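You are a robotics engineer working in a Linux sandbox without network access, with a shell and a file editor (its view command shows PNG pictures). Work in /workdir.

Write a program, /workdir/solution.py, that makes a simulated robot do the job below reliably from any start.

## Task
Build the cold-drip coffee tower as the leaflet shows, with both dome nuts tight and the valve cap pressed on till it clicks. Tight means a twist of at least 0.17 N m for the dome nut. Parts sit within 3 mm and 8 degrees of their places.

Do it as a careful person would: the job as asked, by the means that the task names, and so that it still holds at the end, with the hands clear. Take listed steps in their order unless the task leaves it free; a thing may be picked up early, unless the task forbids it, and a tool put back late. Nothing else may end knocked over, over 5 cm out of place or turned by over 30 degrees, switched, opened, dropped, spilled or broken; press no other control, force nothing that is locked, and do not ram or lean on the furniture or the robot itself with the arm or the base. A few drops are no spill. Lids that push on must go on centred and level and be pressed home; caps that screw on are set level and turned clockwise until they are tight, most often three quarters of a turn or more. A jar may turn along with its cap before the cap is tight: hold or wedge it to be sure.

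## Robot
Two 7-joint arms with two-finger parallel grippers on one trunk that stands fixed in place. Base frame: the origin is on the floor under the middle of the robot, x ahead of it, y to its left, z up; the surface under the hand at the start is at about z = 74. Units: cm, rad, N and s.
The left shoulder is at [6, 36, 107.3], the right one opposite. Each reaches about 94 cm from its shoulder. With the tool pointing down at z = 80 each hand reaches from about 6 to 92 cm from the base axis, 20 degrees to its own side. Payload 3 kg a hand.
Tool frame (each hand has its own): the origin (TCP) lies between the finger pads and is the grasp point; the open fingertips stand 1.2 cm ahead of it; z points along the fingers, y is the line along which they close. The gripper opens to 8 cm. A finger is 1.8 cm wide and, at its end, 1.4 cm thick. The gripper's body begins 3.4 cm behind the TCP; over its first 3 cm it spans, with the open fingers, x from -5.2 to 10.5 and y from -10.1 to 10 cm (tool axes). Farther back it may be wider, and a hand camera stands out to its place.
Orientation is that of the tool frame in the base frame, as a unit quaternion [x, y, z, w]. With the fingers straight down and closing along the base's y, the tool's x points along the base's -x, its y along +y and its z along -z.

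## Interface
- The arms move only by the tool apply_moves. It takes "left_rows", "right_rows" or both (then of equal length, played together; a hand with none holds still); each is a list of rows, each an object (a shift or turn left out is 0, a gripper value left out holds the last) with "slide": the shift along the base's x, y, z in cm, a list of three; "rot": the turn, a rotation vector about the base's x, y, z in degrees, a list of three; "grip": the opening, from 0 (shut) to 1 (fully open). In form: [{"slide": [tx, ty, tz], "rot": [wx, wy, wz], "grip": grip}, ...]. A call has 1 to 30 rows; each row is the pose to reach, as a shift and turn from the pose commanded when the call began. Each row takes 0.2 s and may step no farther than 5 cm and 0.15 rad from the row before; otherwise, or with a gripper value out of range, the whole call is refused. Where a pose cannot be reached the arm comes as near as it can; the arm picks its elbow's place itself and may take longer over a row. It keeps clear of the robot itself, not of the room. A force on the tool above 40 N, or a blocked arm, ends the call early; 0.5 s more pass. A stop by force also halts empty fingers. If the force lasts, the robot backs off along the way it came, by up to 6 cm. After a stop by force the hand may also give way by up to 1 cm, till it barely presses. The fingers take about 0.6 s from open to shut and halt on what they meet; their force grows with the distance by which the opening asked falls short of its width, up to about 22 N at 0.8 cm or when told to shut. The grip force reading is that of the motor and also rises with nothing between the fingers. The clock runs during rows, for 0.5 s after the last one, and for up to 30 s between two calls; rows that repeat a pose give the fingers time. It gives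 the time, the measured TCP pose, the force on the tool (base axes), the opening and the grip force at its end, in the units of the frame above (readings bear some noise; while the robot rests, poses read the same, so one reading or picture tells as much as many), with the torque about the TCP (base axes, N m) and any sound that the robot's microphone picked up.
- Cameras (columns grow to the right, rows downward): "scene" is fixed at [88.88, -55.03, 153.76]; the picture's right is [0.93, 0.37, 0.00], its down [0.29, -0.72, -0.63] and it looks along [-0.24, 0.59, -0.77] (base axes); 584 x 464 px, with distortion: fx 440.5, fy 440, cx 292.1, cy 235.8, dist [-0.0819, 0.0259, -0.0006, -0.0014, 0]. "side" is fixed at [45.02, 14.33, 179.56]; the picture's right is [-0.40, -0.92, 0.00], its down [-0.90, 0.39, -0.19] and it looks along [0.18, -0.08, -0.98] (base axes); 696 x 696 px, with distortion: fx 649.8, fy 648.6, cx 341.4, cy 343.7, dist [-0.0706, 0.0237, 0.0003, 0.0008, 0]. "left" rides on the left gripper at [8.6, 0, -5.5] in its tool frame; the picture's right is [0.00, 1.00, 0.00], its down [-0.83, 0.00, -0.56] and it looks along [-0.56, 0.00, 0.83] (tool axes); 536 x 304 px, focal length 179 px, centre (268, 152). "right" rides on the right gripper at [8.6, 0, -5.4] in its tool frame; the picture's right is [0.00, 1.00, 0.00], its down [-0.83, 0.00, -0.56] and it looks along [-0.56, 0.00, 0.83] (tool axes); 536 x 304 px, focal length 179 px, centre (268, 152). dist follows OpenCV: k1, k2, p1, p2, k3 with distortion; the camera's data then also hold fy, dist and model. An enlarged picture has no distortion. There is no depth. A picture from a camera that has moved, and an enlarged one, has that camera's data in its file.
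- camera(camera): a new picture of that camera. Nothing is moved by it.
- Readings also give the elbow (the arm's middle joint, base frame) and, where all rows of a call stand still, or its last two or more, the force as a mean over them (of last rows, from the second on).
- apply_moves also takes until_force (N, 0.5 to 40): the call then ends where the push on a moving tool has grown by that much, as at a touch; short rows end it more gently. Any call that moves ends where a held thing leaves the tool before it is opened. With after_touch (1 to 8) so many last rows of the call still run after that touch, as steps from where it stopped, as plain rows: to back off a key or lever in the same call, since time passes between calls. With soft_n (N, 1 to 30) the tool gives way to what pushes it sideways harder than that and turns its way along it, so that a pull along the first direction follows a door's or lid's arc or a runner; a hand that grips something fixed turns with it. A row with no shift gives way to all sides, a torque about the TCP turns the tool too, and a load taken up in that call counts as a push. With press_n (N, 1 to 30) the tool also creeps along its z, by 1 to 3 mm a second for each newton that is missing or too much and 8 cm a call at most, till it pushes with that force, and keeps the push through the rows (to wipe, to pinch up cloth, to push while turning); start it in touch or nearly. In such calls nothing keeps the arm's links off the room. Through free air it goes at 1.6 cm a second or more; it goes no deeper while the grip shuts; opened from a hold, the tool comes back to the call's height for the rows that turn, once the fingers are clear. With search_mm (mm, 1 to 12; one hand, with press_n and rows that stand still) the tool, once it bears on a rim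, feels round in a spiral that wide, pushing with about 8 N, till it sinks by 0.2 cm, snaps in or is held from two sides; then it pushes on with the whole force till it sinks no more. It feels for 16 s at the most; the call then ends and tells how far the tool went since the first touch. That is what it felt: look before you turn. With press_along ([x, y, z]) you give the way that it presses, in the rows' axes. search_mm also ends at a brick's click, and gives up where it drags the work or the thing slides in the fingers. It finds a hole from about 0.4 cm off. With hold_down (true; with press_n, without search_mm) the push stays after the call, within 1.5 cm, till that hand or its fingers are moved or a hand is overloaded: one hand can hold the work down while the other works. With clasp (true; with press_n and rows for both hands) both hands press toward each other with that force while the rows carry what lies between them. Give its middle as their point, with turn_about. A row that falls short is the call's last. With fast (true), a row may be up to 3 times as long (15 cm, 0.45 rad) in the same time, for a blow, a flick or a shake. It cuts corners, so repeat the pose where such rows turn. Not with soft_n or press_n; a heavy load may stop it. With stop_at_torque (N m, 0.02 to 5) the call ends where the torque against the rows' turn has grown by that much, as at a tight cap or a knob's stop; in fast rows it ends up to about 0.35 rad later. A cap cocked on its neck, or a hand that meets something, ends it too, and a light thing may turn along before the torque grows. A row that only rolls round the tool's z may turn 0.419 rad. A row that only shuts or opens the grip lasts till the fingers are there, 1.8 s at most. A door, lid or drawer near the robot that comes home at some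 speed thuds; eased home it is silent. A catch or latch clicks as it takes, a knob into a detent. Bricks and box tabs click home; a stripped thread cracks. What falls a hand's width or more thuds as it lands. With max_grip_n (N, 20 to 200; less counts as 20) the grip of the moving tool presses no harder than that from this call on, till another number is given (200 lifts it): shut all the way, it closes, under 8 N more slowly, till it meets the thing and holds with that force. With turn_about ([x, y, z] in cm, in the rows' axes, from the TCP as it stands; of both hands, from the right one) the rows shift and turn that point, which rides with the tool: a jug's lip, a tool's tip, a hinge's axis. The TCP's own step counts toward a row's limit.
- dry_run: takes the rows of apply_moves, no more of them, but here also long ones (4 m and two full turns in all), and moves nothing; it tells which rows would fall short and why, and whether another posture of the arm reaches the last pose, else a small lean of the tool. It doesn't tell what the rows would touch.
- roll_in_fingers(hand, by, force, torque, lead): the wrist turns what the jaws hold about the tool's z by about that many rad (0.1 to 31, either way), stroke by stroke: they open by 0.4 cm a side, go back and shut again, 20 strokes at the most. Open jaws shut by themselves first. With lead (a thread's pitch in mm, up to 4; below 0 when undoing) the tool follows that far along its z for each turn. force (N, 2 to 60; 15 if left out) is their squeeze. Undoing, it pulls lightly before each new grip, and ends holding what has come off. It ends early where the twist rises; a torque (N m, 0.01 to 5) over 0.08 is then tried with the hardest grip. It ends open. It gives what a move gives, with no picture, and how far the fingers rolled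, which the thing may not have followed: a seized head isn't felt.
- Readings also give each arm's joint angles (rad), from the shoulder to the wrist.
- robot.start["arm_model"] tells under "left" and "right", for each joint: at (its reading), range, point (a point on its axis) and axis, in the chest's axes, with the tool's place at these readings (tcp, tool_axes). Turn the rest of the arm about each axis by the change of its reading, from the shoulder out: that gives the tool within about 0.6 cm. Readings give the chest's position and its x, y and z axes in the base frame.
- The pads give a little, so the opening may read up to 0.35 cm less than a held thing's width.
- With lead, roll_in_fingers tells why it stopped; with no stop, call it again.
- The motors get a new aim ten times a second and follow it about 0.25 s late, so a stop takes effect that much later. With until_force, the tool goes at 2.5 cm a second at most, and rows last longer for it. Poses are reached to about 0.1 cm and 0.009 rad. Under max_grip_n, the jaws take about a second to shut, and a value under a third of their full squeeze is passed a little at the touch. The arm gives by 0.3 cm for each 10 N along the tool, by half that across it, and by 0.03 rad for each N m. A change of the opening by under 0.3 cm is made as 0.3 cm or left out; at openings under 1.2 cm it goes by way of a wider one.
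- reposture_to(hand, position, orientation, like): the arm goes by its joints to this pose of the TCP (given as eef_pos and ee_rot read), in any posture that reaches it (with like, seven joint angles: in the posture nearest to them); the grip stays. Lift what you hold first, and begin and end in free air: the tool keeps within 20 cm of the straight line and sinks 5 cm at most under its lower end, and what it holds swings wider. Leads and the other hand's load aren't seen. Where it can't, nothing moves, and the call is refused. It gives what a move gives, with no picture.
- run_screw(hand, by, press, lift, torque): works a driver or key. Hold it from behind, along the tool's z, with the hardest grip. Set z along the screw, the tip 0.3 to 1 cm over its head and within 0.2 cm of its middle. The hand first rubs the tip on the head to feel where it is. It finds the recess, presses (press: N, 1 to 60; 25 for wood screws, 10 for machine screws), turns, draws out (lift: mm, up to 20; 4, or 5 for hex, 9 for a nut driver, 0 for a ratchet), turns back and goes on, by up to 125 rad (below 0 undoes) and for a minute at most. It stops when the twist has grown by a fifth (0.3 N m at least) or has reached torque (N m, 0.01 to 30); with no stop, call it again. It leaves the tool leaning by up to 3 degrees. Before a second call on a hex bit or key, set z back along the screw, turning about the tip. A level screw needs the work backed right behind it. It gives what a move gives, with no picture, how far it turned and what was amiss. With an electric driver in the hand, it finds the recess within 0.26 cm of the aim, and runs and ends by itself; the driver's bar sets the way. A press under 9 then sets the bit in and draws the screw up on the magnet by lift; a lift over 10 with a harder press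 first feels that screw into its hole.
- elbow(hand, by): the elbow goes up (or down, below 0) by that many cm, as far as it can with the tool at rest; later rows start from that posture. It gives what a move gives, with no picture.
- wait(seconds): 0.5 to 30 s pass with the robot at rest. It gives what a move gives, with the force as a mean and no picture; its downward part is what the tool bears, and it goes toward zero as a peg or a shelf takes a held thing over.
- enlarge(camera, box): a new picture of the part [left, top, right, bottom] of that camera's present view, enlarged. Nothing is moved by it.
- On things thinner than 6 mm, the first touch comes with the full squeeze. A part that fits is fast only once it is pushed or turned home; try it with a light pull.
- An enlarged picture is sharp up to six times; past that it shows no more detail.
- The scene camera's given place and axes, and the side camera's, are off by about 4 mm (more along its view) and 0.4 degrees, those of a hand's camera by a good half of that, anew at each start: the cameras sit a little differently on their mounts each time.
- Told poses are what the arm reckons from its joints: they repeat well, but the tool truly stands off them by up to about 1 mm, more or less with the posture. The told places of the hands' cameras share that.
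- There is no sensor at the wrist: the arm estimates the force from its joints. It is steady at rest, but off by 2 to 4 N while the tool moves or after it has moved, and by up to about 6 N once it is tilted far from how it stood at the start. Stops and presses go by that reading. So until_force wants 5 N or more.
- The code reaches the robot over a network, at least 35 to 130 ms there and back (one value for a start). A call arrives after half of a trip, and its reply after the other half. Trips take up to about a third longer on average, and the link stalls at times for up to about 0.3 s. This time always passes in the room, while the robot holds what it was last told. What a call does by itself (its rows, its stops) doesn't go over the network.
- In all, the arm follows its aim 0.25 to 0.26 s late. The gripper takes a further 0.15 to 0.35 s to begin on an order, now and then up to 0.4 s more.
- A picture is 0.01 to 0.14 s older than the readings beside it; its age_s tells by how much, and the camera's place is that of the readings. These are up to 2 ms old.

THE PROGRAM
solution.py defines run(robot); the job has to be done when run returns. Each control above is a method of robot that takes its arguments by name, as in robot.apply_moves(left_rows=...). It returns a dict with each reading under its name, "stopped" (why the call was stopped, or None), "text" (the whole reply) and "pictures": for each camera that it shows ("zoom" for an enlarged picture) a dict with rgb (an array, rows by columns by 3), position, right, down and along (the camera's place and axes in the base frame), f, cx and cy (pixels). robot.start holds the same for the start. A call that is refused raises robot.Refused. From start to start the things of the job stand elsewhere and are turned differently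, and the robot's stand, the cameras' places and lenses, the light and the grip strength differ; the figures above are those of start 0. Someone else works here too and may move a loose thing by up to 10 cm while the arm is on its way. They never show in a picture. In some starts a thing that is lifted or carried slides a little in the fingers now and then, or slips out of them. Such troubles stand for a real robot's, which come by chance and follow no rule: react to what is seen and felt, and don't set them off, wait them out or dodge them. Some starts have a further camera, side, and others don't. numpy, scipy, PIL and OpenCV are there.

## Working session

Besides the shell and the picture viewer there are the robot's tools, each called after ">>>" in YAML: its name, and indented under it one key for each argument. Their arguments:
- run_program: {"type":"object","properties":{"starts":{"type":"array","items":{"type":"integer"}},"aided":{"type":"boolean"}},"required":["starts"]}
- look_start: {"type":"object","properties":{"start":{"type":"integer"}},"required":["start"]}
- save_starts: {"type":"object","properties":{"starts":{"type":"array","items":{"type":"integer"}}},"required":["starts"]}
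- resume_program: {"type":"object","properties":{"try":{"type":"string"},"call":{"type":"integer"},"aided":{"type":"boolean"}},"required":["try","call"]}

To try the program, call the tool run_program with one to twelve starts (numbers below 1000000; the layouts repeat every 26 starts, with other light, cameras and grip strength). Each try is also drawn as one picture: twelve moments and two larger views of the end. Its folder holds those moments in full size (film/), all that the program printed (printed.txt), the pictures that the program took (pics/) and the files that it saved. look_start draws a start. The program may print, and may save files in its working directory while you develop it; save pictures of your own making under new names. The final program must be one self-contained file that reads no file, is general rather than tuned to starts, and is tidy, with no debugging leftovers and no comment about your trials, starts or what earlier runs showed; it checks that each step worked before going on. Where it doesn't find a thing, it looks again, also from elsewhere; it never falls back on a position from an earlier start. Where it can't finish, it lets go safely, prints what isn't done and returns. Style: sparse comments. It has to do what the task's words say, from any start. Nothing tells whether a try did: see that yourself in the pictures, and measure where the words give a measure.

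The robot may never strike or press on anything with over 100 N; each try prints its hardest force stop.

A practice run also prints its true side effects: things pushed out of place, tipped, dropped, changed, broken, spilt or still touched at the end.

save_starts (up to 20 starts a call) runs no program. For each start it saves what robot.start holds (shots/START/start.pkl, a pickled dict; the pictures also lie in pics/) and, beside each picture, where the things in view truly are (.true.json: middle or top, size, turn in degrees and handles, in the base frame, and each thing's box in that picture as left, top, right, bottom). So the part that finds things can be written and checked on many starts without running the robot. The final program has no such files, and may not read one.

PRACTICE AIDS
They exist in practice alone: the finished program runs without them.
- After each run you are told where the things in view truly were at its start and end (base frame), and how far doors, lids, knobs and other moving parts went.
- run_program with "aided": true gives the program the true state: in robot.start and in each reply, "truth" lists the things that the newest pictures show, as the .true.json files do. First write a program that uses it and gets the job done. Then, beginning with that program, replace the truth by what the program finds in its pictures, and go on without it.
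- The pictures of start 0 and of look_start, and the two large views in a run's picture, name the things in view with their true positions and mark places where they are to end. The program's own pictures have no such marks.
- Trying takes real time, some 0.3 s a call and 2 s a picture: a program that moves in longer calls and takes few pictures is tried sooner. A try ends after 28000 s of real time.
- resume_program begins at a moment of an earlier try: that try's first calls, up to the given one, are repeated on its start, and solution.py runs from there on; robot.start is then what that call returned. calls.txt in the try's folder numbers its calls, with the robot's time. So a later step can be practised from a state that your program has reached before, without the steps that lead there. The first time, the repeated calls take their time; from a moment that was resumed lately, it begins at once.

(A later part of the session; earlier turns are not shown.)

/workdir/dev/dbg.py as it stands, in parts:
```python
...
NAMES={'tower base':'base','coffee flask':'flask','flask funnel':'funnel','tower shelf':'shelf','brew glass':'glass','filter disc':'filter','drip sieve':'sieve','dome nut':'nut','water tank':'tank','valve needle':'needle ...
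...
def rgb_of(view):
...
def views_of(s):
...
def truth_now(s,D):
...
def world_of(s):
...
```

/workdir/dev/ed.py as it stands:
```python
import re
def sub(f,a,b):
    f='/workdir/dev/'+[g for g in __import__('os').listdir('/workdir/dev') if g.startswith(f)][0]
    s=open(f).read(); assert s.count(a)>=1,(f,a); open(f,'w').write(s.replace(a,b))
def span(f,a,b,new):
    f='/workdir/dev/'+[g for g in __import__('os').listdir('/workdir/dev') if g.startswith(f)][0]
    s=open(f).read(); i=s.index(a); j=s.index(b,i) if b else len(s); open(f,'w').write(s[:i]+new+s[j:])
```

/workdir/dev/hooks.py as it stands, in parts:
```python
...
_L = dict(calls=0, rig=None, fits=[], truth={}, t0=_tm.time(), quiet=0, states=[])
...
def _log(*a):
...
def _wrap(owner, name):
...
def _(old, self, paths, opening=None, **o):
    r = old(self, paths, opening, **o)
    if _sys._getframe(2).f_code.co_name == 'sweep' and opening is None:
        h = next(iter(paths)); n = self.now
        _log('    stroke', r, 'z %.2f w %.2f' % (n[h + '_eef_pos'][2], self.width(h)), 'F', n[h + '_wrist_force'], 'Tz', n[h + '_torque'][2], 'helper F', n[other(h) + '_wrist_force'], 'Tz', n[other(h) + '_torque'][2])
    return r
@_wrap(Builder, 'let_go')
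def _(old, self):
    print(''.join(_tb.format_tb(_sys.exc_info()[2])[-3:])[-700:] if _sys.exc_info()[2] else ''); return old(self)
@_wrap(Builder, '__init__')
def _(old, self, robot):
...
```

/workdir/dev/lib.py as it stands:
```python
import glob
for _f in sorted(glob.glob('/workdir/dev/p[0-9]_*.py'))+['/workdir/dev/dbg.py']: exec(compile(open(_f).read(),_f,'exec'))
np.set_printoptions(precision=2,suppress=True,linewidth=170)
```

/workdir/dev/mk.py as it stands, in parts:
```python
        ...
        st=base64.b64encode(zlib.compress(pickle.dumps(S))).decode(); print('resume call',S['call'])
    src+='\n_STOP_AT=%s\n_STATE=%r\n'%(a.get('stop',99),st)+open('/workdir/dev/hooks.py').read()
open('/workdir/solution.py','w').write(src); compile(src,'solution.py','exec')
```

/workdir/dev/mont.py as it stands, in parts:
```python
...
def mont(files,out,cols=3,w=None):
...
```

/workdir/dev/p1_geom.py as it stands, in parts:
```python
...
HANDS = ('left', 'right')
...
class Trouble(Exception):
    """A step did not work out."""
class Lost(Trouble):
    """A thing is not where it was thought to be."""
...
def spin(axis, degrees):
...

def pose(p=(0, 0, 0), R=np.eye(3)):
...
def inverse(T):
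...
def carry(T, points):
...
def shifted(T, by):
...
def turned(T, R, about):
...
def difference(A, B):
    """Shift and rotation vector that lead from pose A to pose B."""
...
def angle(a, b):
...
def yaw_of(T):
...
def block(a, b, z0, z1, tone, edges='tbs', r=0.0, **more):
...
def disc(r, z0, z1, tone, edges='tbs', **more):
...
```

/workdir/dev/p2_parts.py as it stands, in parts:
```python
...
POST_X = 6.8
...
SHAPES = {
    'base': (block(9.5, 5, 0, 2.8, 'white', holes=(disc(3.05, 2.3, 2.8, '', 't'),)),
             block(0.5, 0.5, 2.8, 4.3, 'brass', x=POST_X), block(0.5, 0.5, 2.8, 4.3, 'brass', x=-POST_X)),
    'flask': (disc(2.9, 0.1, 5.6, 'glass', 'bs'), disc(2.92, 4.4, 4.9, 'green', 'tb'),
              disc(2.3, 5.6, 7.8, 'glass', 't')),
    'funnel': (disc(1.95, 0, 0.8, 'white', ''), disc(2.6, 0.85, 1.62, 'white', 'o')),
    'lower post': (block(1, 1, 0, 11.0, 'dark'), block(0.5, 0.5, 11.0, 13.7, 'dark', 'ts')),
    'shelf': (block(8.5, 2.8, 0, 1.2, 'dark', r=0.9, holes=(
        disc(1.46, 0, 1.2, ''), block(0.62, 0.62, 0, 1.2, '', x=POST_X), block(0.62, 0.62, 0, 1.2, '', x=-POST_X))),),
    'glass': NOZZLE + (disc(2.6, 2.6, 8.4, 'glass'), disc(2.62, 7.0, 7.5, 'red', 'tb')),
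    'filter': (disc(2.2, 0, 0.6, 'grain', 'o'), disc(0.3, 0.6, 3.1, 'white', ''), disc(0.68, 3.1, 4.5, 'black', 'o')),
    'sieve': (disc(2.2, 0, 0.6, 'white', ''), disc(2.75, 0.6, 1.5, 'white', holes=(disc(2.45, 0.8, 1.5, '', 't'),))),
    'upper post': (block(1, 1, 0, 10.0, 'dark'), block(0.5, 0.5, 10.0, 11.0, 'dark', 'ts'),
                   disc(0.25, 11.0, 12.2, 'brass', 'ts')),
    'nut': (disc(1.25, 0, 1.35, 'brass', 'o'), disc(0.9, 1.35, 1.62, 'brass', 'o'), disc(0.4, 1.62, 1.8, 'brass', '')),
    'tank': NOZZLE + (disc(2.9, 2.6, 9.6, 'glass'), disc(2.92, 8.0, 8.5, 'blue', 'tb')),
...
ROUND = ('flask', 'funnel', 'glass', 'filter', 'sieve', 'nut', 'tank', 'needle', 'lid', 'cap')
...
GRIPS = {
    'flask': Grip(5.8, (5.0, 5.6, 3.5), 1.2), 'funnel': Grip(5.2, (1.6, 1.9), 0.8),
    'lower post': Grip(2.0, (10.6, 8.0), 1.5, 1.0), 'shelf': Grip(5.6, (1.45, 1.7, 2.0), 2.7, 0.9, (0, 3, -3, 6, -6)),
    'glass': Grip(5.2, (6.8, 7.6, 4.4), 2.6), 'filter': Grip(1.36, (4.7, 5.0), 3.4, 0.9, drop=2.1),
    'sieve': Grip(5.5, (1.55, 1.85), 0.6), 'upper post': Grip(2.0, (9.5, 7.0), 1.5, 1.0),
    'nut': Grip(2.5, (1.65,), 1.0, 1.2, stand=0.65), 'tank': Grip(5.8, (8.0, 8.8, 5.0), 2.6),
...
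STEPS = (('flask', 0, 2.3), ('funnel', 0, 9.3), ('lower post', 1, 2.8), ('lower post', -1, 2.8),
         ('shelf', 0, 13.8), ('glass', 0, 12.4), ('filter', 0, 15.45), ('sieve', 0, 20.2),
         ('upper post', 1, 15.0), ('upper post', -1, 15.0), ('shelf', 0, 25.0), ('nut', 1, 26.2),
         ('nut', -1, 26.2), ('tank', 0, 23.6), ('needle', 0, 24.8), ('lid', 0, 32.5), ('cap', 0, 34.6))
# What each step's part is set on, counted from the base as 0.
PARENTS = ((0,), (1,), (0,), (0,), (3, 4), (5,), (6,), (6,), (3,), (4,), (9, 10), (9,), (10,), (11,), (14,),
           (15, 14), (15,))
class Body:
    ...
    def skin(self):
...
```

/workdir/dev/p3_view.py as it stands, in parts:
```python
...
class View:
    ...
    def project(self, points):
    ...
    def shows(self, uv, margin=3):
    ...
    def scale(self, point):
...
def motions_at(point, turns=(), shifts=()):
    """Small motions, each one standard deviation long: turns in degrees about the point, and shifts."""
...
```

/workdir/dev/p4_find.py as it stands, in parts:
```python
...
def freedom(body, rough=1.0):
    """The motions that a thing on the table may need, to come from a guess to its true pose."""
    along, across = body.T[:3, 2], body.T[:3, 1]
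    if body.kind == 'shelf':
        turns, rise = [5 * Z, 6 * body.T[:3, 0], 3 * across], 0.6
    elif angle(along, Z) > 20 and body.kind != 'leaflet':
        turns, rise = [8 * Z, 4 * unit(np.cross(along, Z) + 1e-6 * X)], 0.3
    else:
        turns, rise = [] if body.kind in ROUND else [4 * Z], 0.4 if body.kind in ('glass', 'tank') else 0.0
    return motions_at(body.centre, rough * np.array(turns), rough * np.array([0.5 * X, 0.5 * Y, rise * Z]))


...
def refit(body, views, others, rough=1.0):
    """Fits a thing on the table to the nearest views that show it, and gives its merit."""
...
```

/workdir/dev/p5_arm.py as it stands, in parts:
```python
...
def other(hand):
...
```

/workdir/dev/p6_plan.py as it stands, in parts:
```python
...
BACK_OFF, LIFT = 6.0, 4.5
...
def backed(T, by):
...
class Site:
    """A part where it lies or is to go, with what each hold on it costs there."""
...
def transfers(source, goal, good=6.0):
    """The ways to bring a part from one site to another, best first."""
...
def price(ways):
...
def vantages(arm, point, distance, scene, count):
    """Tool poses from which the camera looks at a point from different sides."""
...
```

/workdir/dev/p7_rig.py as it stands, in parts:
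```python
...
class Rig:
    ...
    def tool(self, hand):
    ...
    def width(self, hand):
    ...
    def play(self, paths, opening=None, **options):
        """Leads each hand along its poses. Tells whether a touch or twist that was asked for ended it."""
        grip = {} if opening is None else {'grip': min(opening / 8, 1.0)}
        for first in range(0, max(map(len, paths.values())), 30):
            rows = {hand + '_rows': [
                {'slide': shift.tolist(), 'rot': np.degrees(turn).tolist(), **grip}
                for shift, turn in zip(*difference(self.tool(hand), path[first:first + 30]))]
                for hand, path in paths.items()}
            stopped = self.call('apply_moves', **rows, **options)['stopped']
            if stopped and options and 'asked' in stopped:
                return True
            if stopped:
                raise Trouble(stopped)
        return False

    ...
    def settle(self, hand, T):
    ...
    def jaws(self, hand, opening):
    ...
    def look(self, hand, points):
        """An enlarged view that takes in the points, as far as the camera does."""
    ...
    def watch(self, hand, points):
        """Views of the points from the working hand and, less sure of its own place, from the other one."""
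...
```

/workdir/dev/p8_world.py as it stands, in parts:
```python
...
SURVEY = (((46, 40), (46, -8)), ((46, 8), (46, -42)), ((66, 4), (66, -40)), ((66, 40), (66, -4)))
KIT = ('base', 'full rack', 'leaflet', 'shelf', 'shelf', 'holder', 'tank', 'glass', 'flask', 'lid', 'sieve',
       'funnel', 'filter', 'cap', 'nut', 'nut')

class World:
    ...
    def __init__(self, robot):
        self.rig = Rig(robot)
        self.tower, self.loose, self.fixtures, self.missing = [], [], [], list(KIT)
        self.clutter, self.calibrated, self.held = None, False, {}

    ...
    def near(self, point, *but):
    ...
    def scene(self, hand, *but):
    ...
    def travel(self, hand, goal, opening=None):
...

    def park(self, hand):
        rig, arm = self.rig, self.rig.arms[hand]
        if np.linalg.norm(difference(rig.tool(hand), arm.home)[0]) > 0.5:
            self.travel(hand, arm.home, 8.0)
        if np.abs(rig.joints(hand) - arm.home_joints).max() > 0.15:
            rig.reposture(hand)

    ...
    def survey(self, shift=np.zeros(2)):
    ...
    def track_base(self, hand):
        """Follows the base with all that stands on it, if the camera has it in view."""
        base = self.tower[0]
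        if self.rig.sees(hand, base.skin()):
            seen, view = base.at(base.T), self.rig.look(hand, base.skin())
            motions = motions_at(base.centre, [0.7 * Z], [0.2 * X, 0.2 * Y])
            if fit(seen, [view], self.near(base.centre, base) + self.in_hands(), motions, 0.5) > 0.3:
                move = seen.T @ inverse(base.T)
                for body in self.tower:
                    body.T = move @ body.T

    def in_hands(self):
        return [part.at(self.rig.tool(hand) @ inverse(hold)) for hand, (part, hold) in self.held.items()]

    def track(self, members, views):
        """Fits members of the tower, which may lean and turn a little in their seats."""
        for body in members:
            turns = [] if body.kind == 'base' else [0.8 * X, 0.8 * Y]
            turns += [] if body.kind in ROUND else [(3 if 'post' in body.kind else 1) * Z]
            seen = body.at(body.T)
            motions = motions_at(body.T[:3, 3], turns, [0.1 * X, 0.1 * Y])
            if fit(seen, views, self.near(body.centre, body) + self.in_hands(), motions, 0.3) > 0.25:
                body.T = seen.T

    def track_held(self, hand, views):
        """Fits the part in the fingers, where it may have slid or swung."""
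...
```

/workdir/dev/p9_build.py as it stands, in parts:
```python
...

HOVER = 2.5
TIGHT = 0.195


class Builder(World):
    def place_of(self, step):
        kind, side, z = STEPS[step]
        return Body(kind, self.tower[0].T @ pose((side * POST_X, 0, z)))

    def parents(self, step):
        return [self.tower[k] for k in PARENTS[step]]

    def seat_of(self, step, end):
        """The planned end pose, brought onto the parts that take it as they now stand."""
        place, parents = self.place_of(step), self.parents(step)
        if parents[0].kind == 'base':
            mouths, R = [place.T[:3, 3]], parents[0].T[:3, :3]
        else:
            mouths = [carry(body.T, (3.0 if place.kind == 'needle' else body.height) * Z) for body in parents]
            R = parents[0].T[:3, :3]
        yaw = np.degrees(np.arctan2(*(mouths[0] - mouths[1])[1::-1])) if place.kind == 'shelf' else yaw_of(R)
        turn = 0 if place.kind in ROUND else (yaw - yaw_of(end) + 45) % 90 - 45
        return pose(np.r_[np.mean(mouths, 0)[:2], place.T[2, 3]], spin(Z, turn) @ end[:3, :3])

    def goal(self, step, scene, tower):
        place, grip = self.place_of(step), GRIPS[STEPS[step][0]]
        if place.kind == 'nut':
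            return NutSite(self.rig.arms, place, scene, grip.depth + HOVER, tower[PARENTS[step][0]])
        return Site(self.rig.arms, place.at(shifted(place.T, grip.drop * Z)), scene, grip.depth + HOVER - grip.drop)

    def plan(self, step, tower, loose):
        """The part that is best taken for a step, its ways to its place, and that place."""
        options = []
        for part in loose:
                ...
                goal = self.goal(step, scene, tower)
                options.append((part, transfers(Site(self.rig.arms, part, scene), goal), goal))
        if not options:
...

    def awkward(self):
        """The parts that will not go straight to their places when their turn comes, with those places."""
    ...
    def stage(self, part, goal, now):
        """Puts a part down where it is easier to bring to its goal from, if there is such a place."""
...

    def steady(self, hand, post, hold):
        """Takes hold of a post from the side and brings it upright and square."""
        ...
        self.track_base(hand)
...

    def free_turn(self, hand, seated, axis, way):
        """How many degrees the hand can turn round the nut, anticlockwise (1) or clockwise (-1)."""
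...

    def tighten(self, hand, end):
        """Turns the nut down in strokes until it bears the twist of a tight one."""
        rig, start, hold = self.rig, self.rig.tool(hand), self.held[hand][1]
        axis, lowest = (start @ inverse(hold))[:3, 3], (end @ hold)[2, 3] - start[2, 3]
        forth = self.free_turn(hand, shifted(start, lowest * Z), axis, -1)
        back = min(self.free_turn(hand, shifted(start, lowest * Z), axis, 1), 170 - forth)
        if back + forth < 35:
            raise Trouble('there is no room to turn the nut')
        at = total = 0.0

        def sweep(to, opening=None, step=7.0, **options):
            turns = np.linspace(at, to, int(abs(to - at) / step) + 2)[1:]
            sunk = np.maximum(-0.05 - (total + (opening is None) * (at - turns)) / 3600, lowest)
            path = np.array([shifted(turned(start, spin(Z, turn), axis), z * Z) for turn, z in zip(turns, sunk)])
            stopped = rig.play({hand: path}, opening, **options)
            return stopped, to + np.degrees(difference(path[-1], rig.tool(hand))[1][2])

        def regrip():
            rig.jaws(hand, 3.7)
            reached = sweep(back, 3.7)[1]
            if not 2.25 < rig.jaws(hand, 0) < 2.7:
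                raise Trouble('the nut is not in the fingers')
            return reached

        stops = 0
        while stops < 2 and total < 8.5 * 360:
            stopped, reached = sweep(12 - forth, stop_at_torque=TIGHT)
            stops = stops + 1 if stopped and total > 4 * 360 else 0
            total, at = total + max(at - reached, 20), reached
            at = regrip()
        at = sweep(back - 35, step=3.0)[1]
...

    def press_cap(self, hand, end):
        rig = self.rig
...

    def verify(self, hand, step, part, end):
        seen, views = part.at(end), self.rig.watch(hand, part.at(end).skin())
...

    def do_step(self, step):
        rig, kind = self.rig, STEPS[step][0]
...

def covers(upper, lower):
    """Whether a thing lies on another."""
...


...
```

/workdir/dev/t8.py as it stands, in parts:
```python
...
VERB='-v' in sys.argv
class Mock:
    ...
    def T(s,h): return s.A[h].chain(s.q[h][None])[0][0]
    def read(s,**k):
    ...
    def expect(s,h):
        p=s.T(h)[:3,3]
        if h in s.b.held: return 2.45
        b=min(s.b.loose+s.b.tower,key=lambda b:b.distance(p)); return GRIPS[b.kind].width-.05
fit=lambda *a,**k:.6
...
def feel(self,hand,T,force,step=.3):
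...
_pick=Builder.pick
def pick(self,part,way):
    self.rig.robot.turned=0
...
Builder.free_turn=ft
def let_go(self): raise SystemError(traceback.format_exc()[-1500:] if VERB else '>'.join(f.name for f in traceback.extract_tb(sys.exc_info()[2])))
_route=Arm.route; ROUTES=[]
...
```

```bash
cd /workdir; python3 - <<'E'
exec(open('/workdir/dev/ed.py').read())
sub('p2',"block(9.5, 5, 0, 2.8,","block(9.5, 5, 0.08, 2.8,")
sub('p2',"2.8, 4.3, 'brass'","2.8, 4.2, 'brass'")
sub('p2',"disc(2.3, 5.6, 7.8,","disc(2.35, 5.6, 7.8,")
sub('p2',"disc(2.62, 7.0, 7.5,","disc(2.62, 6.95, 7.4,")
sub('p2',"disc(0.68, 3.1, 4.5,","disc(0.68, 3.1, 4.42,")
sub('p2',"(disc(1.25, 0, 1.35, 'brass', 'o'), disc(0.9, 1.35, 1.62, 'brass', 'o'), disc(0.4, 1.62, 1.8,","(disc(1.22, 0.04, 1.33, 'brass', 'o'), disc(0.9, 1.33, 1.55, 'brass', 'o'), disc(0.4, 1.55, 1.8,")
sub('p2',"disc(2.75, 0.6, 1.5, 'white', holes=(disc(2.45, 0.8, 1.5,","disc(2.75, 0.6, 1.46, 'white', holes=(disc(2.45, 0.8, 1.46,")
sub('p2',"block(1, 1, 0, 11.0","block(1, 1, 0.08, 11.0"); sub('p2',"block(1, 1, 0, 10.0","block(1, 1, 0.08, 10.0")
E
cat > dev/tmp.py <<'E'
exec(open('/workdir/dev/lib.py').read())
ims=[]
for s in range(0,20):
    V,D=views_of(s); K=world_of(s); out=[]
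    for true in ('funnel','sieve'):
        t=[t for t in truth_now(s,D) if NAMES.get(t['name'])==true][0]
        for kind in ('funnel','sieve'):
            b=Body(kind,pose((*t['centre'][:2],74))); O=[o for o in K if o.kind not in('funnel','sieve') and np.linalg.norm(o.centre-b.centre)<20]
            out.append(refit(b,V,O))
        if s<8:
            v=min((v for v in V if v.shows(v.project(b.centre),30)),key=lambda v:np.linalg.norm(v.eye-b.centre)); u=v.project(b.centre).astype(int); r=int(3.6*v.scale(b.centre))
            ims.append(cv2.resize(rgb_of(v)[max(u[1]-r,0):u[1]+r,max(u[0]-r,0):u[0]+r],(150,150),interpolation=cv2.INTER_CUBIC))
    print(s,np.array(out),'%.2f'%(out[0]+out[3]-out[1]-out[2]),end=' | ')
mont(ims,'v/a.png',8)
E
python3 dev/tmp.py
```

```text
0 [1.38 0.97 1.17 1.09] 0.33 | 1 [1.2  0.87 1.09 1.01] 0.24 | 2 [1.39 0.93 0.98 1.  ] 0.48 | 3 [1.26 0.92 1.03 1.08] 0.38 | 4 [1.42 0.96 1.08 1.19] 0.56 | 5 [1.22 0.9  0.85 0.98] 0.45 | 6 [1.25 0.87 1.15 1.11] 0.33 | 7 [1.36 0.97 0.93 0.98] 0.44 | 8 [1.29 0.96 1.08 1.08] 0.33 | 9 [1.34 0.84 0.85 1.07] 0.71 | 10 [1.4  0.9  1.07 1.16] 0.59 | 11 [1.31 0.85 1.1  1.04] 0.39 | 12 [1.37 0.9  1.08 0.97] 0.36 | 13 [1.3  0.88 1.14 1.  ] 0.29 | 14 [1.38 0.91 1.13 1.16] 0.50 | 15 [1.35 0.96 1.16 1.04] 0.28 | 16 [1.32 1.01 1.2  1.13] 0.24 | 17 [1.31 1.01 0.93 1.01] 0.39 | 18 [1.3  0.92 1.14 0.91] 0.16 | 19 [1.26 0.84 1.04 0.98] 0.36 | 
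```

View /workdir/v/a.png

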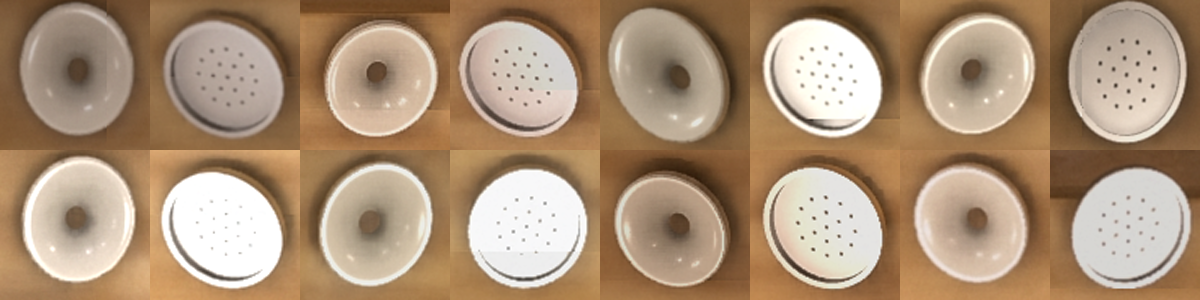

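```bash
cd /workdir; cat > dev/tmp.py <<'E'
exec(open('/workdir/dev/lib.py').read())
S={s:views_of(s) for s in range(0,20,2)}
TT={s:{true:[t for t in truth_now(s,S[s][1]) if NAMES.get(t['name'])==true][0] for true in ('funnel','sieve')} for s in S}
for z,r in product((.2,.45,.7),(.42,.52)):
    SHAPES['funnel']=(disc(1.95,0,z,'white','',holes=(disc(r,0,z,'','t'),)),disc(2.6,.85,1.62,'white','o',holes=(disc(2.3,.85,1.62,'',''),)))
    out=np.array([[refit(Body('funnel',pose((*TT[s][true]['centre'][:2],74))),S[s][0],[]) for true in ('funnel','sieve')] for s in S])
    print(z,r,out.mean(0),np.sort(out[:,0]-out[:,1])[:4])
E
python3 dev/tmp.py
```

```text
0.2 0.42 [1.31 1.  ] [0.22 0.22 0.24 0.27]
0.2 0.52 [1.3 1. ] [0.2  0.22 0.24 0.27]
0.45 0.42 [1.26 0.99] [0.17 0.18 0.21 0.21]
0.45 0.52 [1.29 0.99] [0.18 0.21 0.25 0.25]
0.7 0.42 [1.22 0.99] [0.13 0.14 0.18 0.21]
0.7 0.52 [1.26 1.  ] [0.13 0.17 0.2  0.22]
```

```bash
cd /workdir; python3 - <<'E'
exec(open('/workdir/dev/ed.py').read())
sub('p2',"""(disc(1.95, 0, 0.8, 'white', ''), disc(2.6, 0.85, 1.62, 'white', 'o')),""","""(disc(1.95, 0, 0.2, 'white', '', holes=(disc(0.45, 0, 0.2, '', 't'),)),
               disc(2.6, 0.85, 1.62, 'white', 'o', holes=(disc(2.3, 0.85, 1.62, '', ''),))),""")
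sub('p2',"(6,), (6,), (3,), (4,), (9, 10)","(6,), (6,), (5,), (5,), (9, 10)")
sub('p8',"'lid', 'sieve',\n       'funnel',","'lid', 'funnel',\n       'sieve',")
sub('p8',"(3 if 'post' in body.kind else 1) * Z","(1.5 if body.kind == 'upper post' else 0.7) * Z")
sub('p8',"""            if fit(seen, [view], self.near(base.centre, base) + self.in_hands(), motions, 0.5) > 0.3:
                move = seen.T @ inverse(base.T)
                for body in self.tower:
                    body.T = move @ body.T
""","""            if fit(seen, [view], self.near(base.centre, base) + self.in_hands(), motions, 0.5) > 0.3:
                self.move_tower(seen.T)

    def move_tower(self, T):
        move = T @ inverse(self.tower[0].T)
        for body in self.tower:
            body.T = move @ body.T
""")
sub('p7',"""            if stopped:
                raise Trouble(stopped)""","""            if stopped:
                raise Lost(stopped)""")
sub('p4',"        turns, rise = [] if body.kind in ROUND else [4 * Z],","        turns, rise = [] if body.kind in ROUND else [(1.5 if 'post' in body.kind else 4) * Z],")
span('p9',"HOVER = 2.5","class Builder",'''HOVER = 2.5
TIGHT = 0.19
RETRY_SHIFTS = np.array([(0, 0, 0), (0, 0, 0), (0.17, 0, 0), (-0.17, 0, 0), (0, 0.17, 0), (0, -0.17, 0)])


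''')
span('p9',"    def seat_of","    def goal",'''    def seat_of(self, step, end):
        """The planned end pose, brought onto the parts that take it as they now stand."""
        place, parents, mouths = self.place_of(step), self.parents(step), []
        for body in parents:
            x = POST_X * round(carry(inverse(body.T), place.T[:3, 3])[0] / POST_X) * (body.width > POST_X)
            mouths.append(carry(body.T, (x, 0, 3.0 if place.kind == 'needle' else body.height)))
        line = mouths[0] - mouths[1] if place.kind == 'shelf' else parents[0].T[:3, 0]
        turn = 0 if place.kind in ROUND else (np.degrees(np.arctan2(line[1], line[0])) - yaw_of(end) + 45) % 90 - 45
        return pose(np.r_[np.mean(mouths, 0)[:2], place.T[2, 3]], spin(Z, turn) @ end[:3, :3])

''')
span('p9',"    def pick(","    def steady",'''    def grasp(self, part, way):
        rig, hand, grip = self.rig, way.hand, GRIPS[part.kind]
        self.travel(hand, backed(part.T @ way.hold, BACK_OFF), grip.width + grip.gap)
        for _ in range(3):
            seen = part.at(part.T)
            if refit(seen, rig.watch(hand, part.skin()), self.near(part.centre, part), 0.7) < 0.45:
                raise Lost(f'the {part.kind} is no longer where it was')
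            moved, part.T = np.abs(seen.skin() - part.skin()).max(), seen.T
            rig.settle(hand, backed(part.T @ way.hold, BACK_OFF if moved > 0.5 else BACK_OFF - 1))
            if moved <= 0.5:
                break
        if rig.feel(hand, backed(part.T @ way.hold, 0.3), 10, 0.5):
            raise Lost(f'the hand met something on its way to the {part.kind}')
        rig.settle(hand, part.T @ way.hold)
        hold = inverse(part.T) @ rig.tool(hand)
        if not -0.65 < rig.jaws(hand, 0) - grip.width < 0.2:
            raise Lost(f'the {part.kind} is not in the fingers')
        self.loose.remove(part)
        self.held[hand], self.origin = (part, hold), part.T

    def pick(self, part, way):
        self.grasp(part, way)
        self.rig.move(way.hand, shifted(self.rig.tool(way.hand), LIFT * Z), step=1.5)
        self.look_at_held(way.hand)

    def look_at_held(self, hand):
        self.track_held(hand, self.rig.watch(hand, self.in_hands()[0].skin()))

    def release(self, hand):
        rig, (part, hold) = self.rig, self.held.pop(hand)
        part.T = rig.tool(hand) @ inverse(hold)
        self.loose.append(part)
        self.withdraw(hand, GRIPS[part.kind].width + GRIPS[part.kind].gap)

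    def withdraw(self, hand, opening):
        self.rig.jaws(hand, opening)
        self.rig.move(hand, backed(self.rig.tool(hand), BACK_OFF), step=1.5)

    def put_down(self, hand, end):
        rig, part = self.rig, self.held[hand][0]
        self.travel(hand, shifted(end, LIFT * Z) @ self.held[hand][1])
        self.look_at_held(hand)
        for shift in RETRY_SHIFTS[1:]:
            rig.settle(hand, shifted(end, shift + (LIFT - 1) * Z) @ self.held[hand][1])
            rig.feel(hand, shifted(end, shift - 0.8 * Z) @ self.held[hand][1], 6)
            if self.in_hands()[0].T[2, 3] - end[2, 3] < 0.8:
                break
        self.release(hand)
        refit(part, rig.watch(hand, part.skin()), self.near(part.centre, part))
        self.park(hand)

    def aim(self, hand, step, end):
        """Looks at the held part together with what takes it, and gives its end pose."""
        part, parents = self.in_hands()[0], self.parents(step)
        points = np.vstack([body.skin() for body in parents])
        views = self.rig.watch(hand, np.vstack([part.skin(), points[np.linalg.norm(points - end[:3, 3], axis=1) < 11]]))
        self.track_held(hand, views)
        if part.kind != 'shelf':
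            self.track(parents, views)
        return self.seat_of(step, end)

    def insert(self, hand, step, end):
        """Brings the held part into its seat."""
        rig, grip = self.rig, GRIPS[STEPS[step][0]]

        def over(height, shift=0):
            return shifted(end, height * Z + shift) @ self.held[hand][1]

        def seated():
            return self.in_hands()[0].T[2, 3] - end[2, 3] - grip.drop < 0.25 + grip.stand

        end = self.seat_of(step, end)
        self.travel(hand, over(grip.depth + HOVER))
        self.track_base(hand)
        end = self.aim(hand, step, end)
        for shift in RETRY_SHIFTS:
            rig.move(hand, over(grip.depth + 1.0), step=1.2)
            end = self.aim(hand, step, end)
            rig.settle(hand, over(grip.depth + 0.35, shift))
            rig.feel(hand, over(grip.drop or -0.5, shift), 8)
            if not seated():
                self.look_at_held(hand)
            if seated():
                return end
        rig.move(hand, over(grip.depth + HOVER), step=1.2)
        raise Trouble(f'the {STEPS[step][0]} does not go into its seat')

''')
span('p9',"    def tighten","    def press_cap",'''    def tighten(self, hand, end):
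        """Turns the nut down in strokes, till one after the other is stopped at once by its twist."""
        rig, start, (nut, hold) = self.rig, self.rig.tool(hand), self.held[hand]
        axis, lowest = (start @ inverse(hold))[:3, 3], min((end @ hold)[2, 3] - start[2, 3], 0)
        forth = self.free_turn(hand, shifted(start, lowest * Z), axis, -1)
        back = min(self.free_turn(hand, shifted(start, lowest * Z), axis, 1), 170 - forth)
        if back + forth < 45:
            raise Trouble('there is no room to turn the nut')
        nut.T, at, total, firm = end, 0.0, 0.0, 0
        self.loose.append(self.held.pop(hand)[0])

        def sweep(to, opening=None, step=7.0, **options):
            turns = np.linspace(at, to, int(abs(to - at) / step) + 2)[1:]
            sunk = np.maximum(-0.05 - (total + (opening is None) * (at - turns)) / 3600, lowest)
            path = np.array([shifted(turned(start, spin(Z, turn), axis), z * Z) for turn, z in zip(turns, sunk)])
            stopped = rig.play({hand: path}, opening, **options)
            return stopped, to + np.degrees(difference(path[-1], rig.tool(hand))[1][2])

        while total < 8.5 * 360 and (firm < 3 or total < 5 * 360):
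            stopped, reached = sweep(8 - forth, stop_at_torque=TIGHT)
            firm = firm + 1 if stopped and at - reached < 40 else 0
            total, at = total + max(at - reached, 30), reached
            rig.jaws(hand, 3.7)
            at = sweep(back, 3.7)[1]
            if not 2.25 < rig.jaws(hand, 0) < 2.7:
                raise Lost('the nut is not in the fingers')
        sweep(back - 37, step=3.0)
        self.withdraw(hand, 3.7)

''')
span('p9',"    def do_step","def covers",'''    def screw_on(self, step, part, way, goal):
        hand, post, hold = way.hand, self.parents(step)[0], goal.steady[way.hand, way.pitches]
        if on_seat(part, goal.part):
            self.steady(other(hand), post, hold)
            self.grasp(part, way)
            end = self.seat_of(step, way.end)
        else:
            self.pick(part, way)
            self.travel(hand, self.rig.arms[hand].home)
            self.steady(other(hand), post, hold)
            end = self.insert(hand, step, way.end)
        self.tighten(hand, end)
        self.withdraw(other(hand), 3.6)
        self.park(other(hand))
        return end

    def set_on(self, step, part, way):
        rig, hand = self.rig, way.hand
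        if part.kind == 'shelf':
            self.travel(hand, shifted(way.end, (GRIPS['shelf'].depth + HOVER) * Z) @ way.hold)
            self.track_base(hand)
            self.track(self.parents(step), rig.watch(hand, np.vstack([post.skin() for post in self.parents(step)])))
        self.pick(part, way)
        rig.sounds = ''
        end = self.insert(hand, step, way.end)
        if part.kind == 'cap':
            self.press_cap(hand, end)
        self.release(hand)
        return end

    def do_step(self, step):
        part, ways, goal = self.plan(step, self.tower, self.loose)
        if price(ways) > 8 and not on_seat(part, goal.part) and self.stage(part, goal, price(ways)):
            part, ways, goal = self.plan(step, self.tower, self.loose)
        if not ways:
            raise Lost(f'no way is found to bring the {part.kind} to its place')
        end = self.screw_on(step, part, ways[0], goal) if part.kind == 'nut' else self.set_on(step, part, ways[0])
        self.verify(ways[0].hand, part, end)
        self.park(ways[0].hand)

    def let_go(self):
        """Puts back what is held and takes both hands out of the way."""
        rig = self.rig
        for hand in sorted(HANDS, key=lambda hand: hand in self.held):
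            if hand in self.held and rig.width(hand) < 0.5 * GRIPS[self.held[hand][0].kind].width:
                self.missing.append(self.held.pop(hand)[0].kind)
            if hand in self.held:
                self.put_down(hand, self.origin)
            elif rig.tool(hand)[2, 3] < 104 and rig.width(hand) > 0.5:
                self.withdraw(hand, rig.width(hand) + 1.2)
            self.park(hand)

    def build(self):
        unsure = True
        for _ in range(8):
            try:
                if self.calibrated:
                    self.let_go()
                if unsure:
                    self.survey()
                    unsure = False
                pending = self.awkward()
                while len(self.tower) <= len(STEPS):
                    pending = [entry for entry in pending if entry[0] in self.loose and not self.stage(*entry)]
                    self.do_step(len(self.tower) - 1)
                return
            except Trouble as trouble:
                print('Trying again:', trouble)
                unsure = unsure or isinstance(trouble, Lost)


def on_seat(part, place):
    return np.linalg.norm(part.centre - place.centre) < 1.5


''')
span('p9',"    def verify","    def screw_on",'''    def verify(self, hand, part, end):
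        """Takes the part as built in, if it is seen to sit in its place."""
        turns = [2 * X, 2 * Y] + ([] if part.kind in ROUND else [2 * Z])
        motions, views = motions_at(end[:3, 3], turns, [0.08 * X, 0.08 * Y, 0.25 * Z]), []
        for vantage in [None] + vantages(self.rig.arms[hand], part.centre, 20, self.scene(hand), 2):
            if vantage is not None:
                self.travel(hand, vantage)
            points, part.T = part.at(end).skin(), end
            views += [self.rig.look(hand, points)] if views else self.rig.watch(hand, points)
            share = fit(part, views, self.near(part.centre, part), motions, 0.4)
            off = part.centre - part.at(end).centre
            if share > 0.25 and abs(off[2]) < 0.3 and np.hypot(*off[:2]) < 0.5 and angle(part.T[:3, 2], Z) < 5:
                part.T[2, 3] = end[2, 3]
                self.loose.remove(part)
                self.tower.append(part)
                return
        if share > 0.25:
            raise Trouble(f'the {part.kind} does not sit in its place')
        self.loose.remove(part)
        self.missing.append(part.kind)
        raise Lost(f'the {part.kind} is not in its place')

''')
sub('p9',"""                options.append((part, transfers(Site(self.rig.arms, part, scene), goal), goal))""","""                if part.kind == 'nut' and on_seat(part, goal.part):
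                    part.T = pose(part.T[:3, 3], goal.part.T[:3, :3])
                    return part, transfers(goal, goal), goal
                options.append((part, transfers(Site(self.rig.arms, part, scene), goal), goal))""")
sub('p8',"self.clutter, self.calibrated, self.held = None, False, {}","self.clutter, self.calibrated, self.held, self.origin = None, False, {}, None")
sub('hooks',"""_log('    stroke', r, 'z""","""_log('    stroke', r, '%d of %d' % (np.degrees(np.linalg.norm(difference(T0, self.tool(h))[1])), np.degrees(np.linalg.norm(difference(T0, paths[h][-1])[1]))), 'z""")
sub('hooks',"    r = old(self, paths, opening, **o)\n","    T0 = self.tool(next(iter(paths))); r = old(self, paths, opening, **o)\n")
span('hooks',"@_wrap(Builder, 'let_go')","@_wrap(Builder, '__init__')",'''@_wrap(Trouble, '__init__')
def _(old, self, *a):
    old(self, *a); _log('TROUBLE', a, '>'.join(f.name for f in _tb.extract_stack()[-14:] if f.name not in ('_', '<lambda>')))
@_wrap(Builder, 'let_go')
def _(old, self):
    _L['troubles'] = _L.get('troubles', 0) + 1
    if _L['troubles'] > _MAX_TROUBLES: raise SystemError('too many troubles')
    return old(self)
''')
sub('mk',"src+='\\n_STOP_AT=%s\\n_STATE=%r\\n'%(a.get('stop',99),st)","src+='\\n_STOP_AT=%s\\n_STATE=%r\\n_MAX_TROUBLES=%s\\n'%(a.get('stop',99),st,a.get('troubles',3))")
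sub('t8',"def let_go(self): raise SystemError(traceback.format_exc()[-1500:] if VERB else '>'.join(f.name for f in traceback.extract_tb(sys.exc_info()[2])))","""LAST=['']
def init(self,*a): LAST[0]=a[0]+' '+'>'.join(f.name for f in traceback.extract_stack()[-6:-1])
Trouble.__init__=init
def let_go(self): raise SystemError(LAST[0])""")
sub('t8',"if h in s.b.held: return 2.45","if s.turned and h==s.turner: return 2.45")
sub('t8',"    def pick","    def pick") if 0 else None
E
export OMP_NUM_THREADS=1 OPENBLAS_NUM_THREADS=1; (python3 dev/t8.py 3 17 >v/o1.txt 2>&1 & python3 dev/t8.py 0 19 >v/o2.txt 2>&1; wait); cat v/o1.txt v/o2.txt | cut -c1-400
```

```text
Trying again: there is no room to turn the nut
3 tower 12 sim 656 real 19 nut r c4.3 lean 10/10 | t170 | t125 | nut r c5.9 lean 10/10 | short 0.3 | short 0.2 | t20 | t5 | there is no room to turn the nut <module>>build>do_step>screw_on>tighten
Trying again: no way is found to bring the tank to its place
17 tower 13 sim 915 real 25 shelf r c8.1 lean 19/20 | nut l c4.6 lean 0/0 | t105 | t15 | nut l c5.0 lean 10/10 | t110 | t45 | no way is found to bring the tank to its place <module>>build>do_step
0 tower 17 sim 1008 real 24 nut r c7.0 lean 10/9 | t55 | t70 | nut r c3.1 lean 0/0 | t170 | t70
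Trying again: no way is found to bring the cap to its place
19 tower 16 sim 1041 real 28 glass l c5.4 lean 21/51 STAGE | lid l c7.5 lean 30/30 STAGE | nut r c4.6 lean 10/10 | t105 | t60 | nut r c4.6 lean 0/0 | t90 | t30 | no way is found to bring the cap to its place <module>>build>do_step
```

```bash
cd /workdir; python3 - <<'E'
exec(open('/workdir/dev/ed.py').read())
sub('p9',"elif rig.tool(hand)[2, 3] < 104 and rig.width(hand) > 0.5:","elif not self.parked(hand):")
sub('p8',"""    def park(self, hand):
        rig, arm = self.rig, self.rig.arms[hand]
        if np.linalg.norm(difference(rig.tool(hand), arm.home)[0]) > 0.5:
""","""    def parked(self, hand):
        return np.linalg.norm(difference(self.rig.tool(hand), self.rig.arms[hand].home)[0]) < 0.5

    def park(self, hand):
        rig, arm = self.rig, self.rig.arms[hand]
        if not self.parked(hand) or rig.width(hand) < 7.5:
""")
E
python3 dev/mk.py troubles=2
```

```text
(no output)
```

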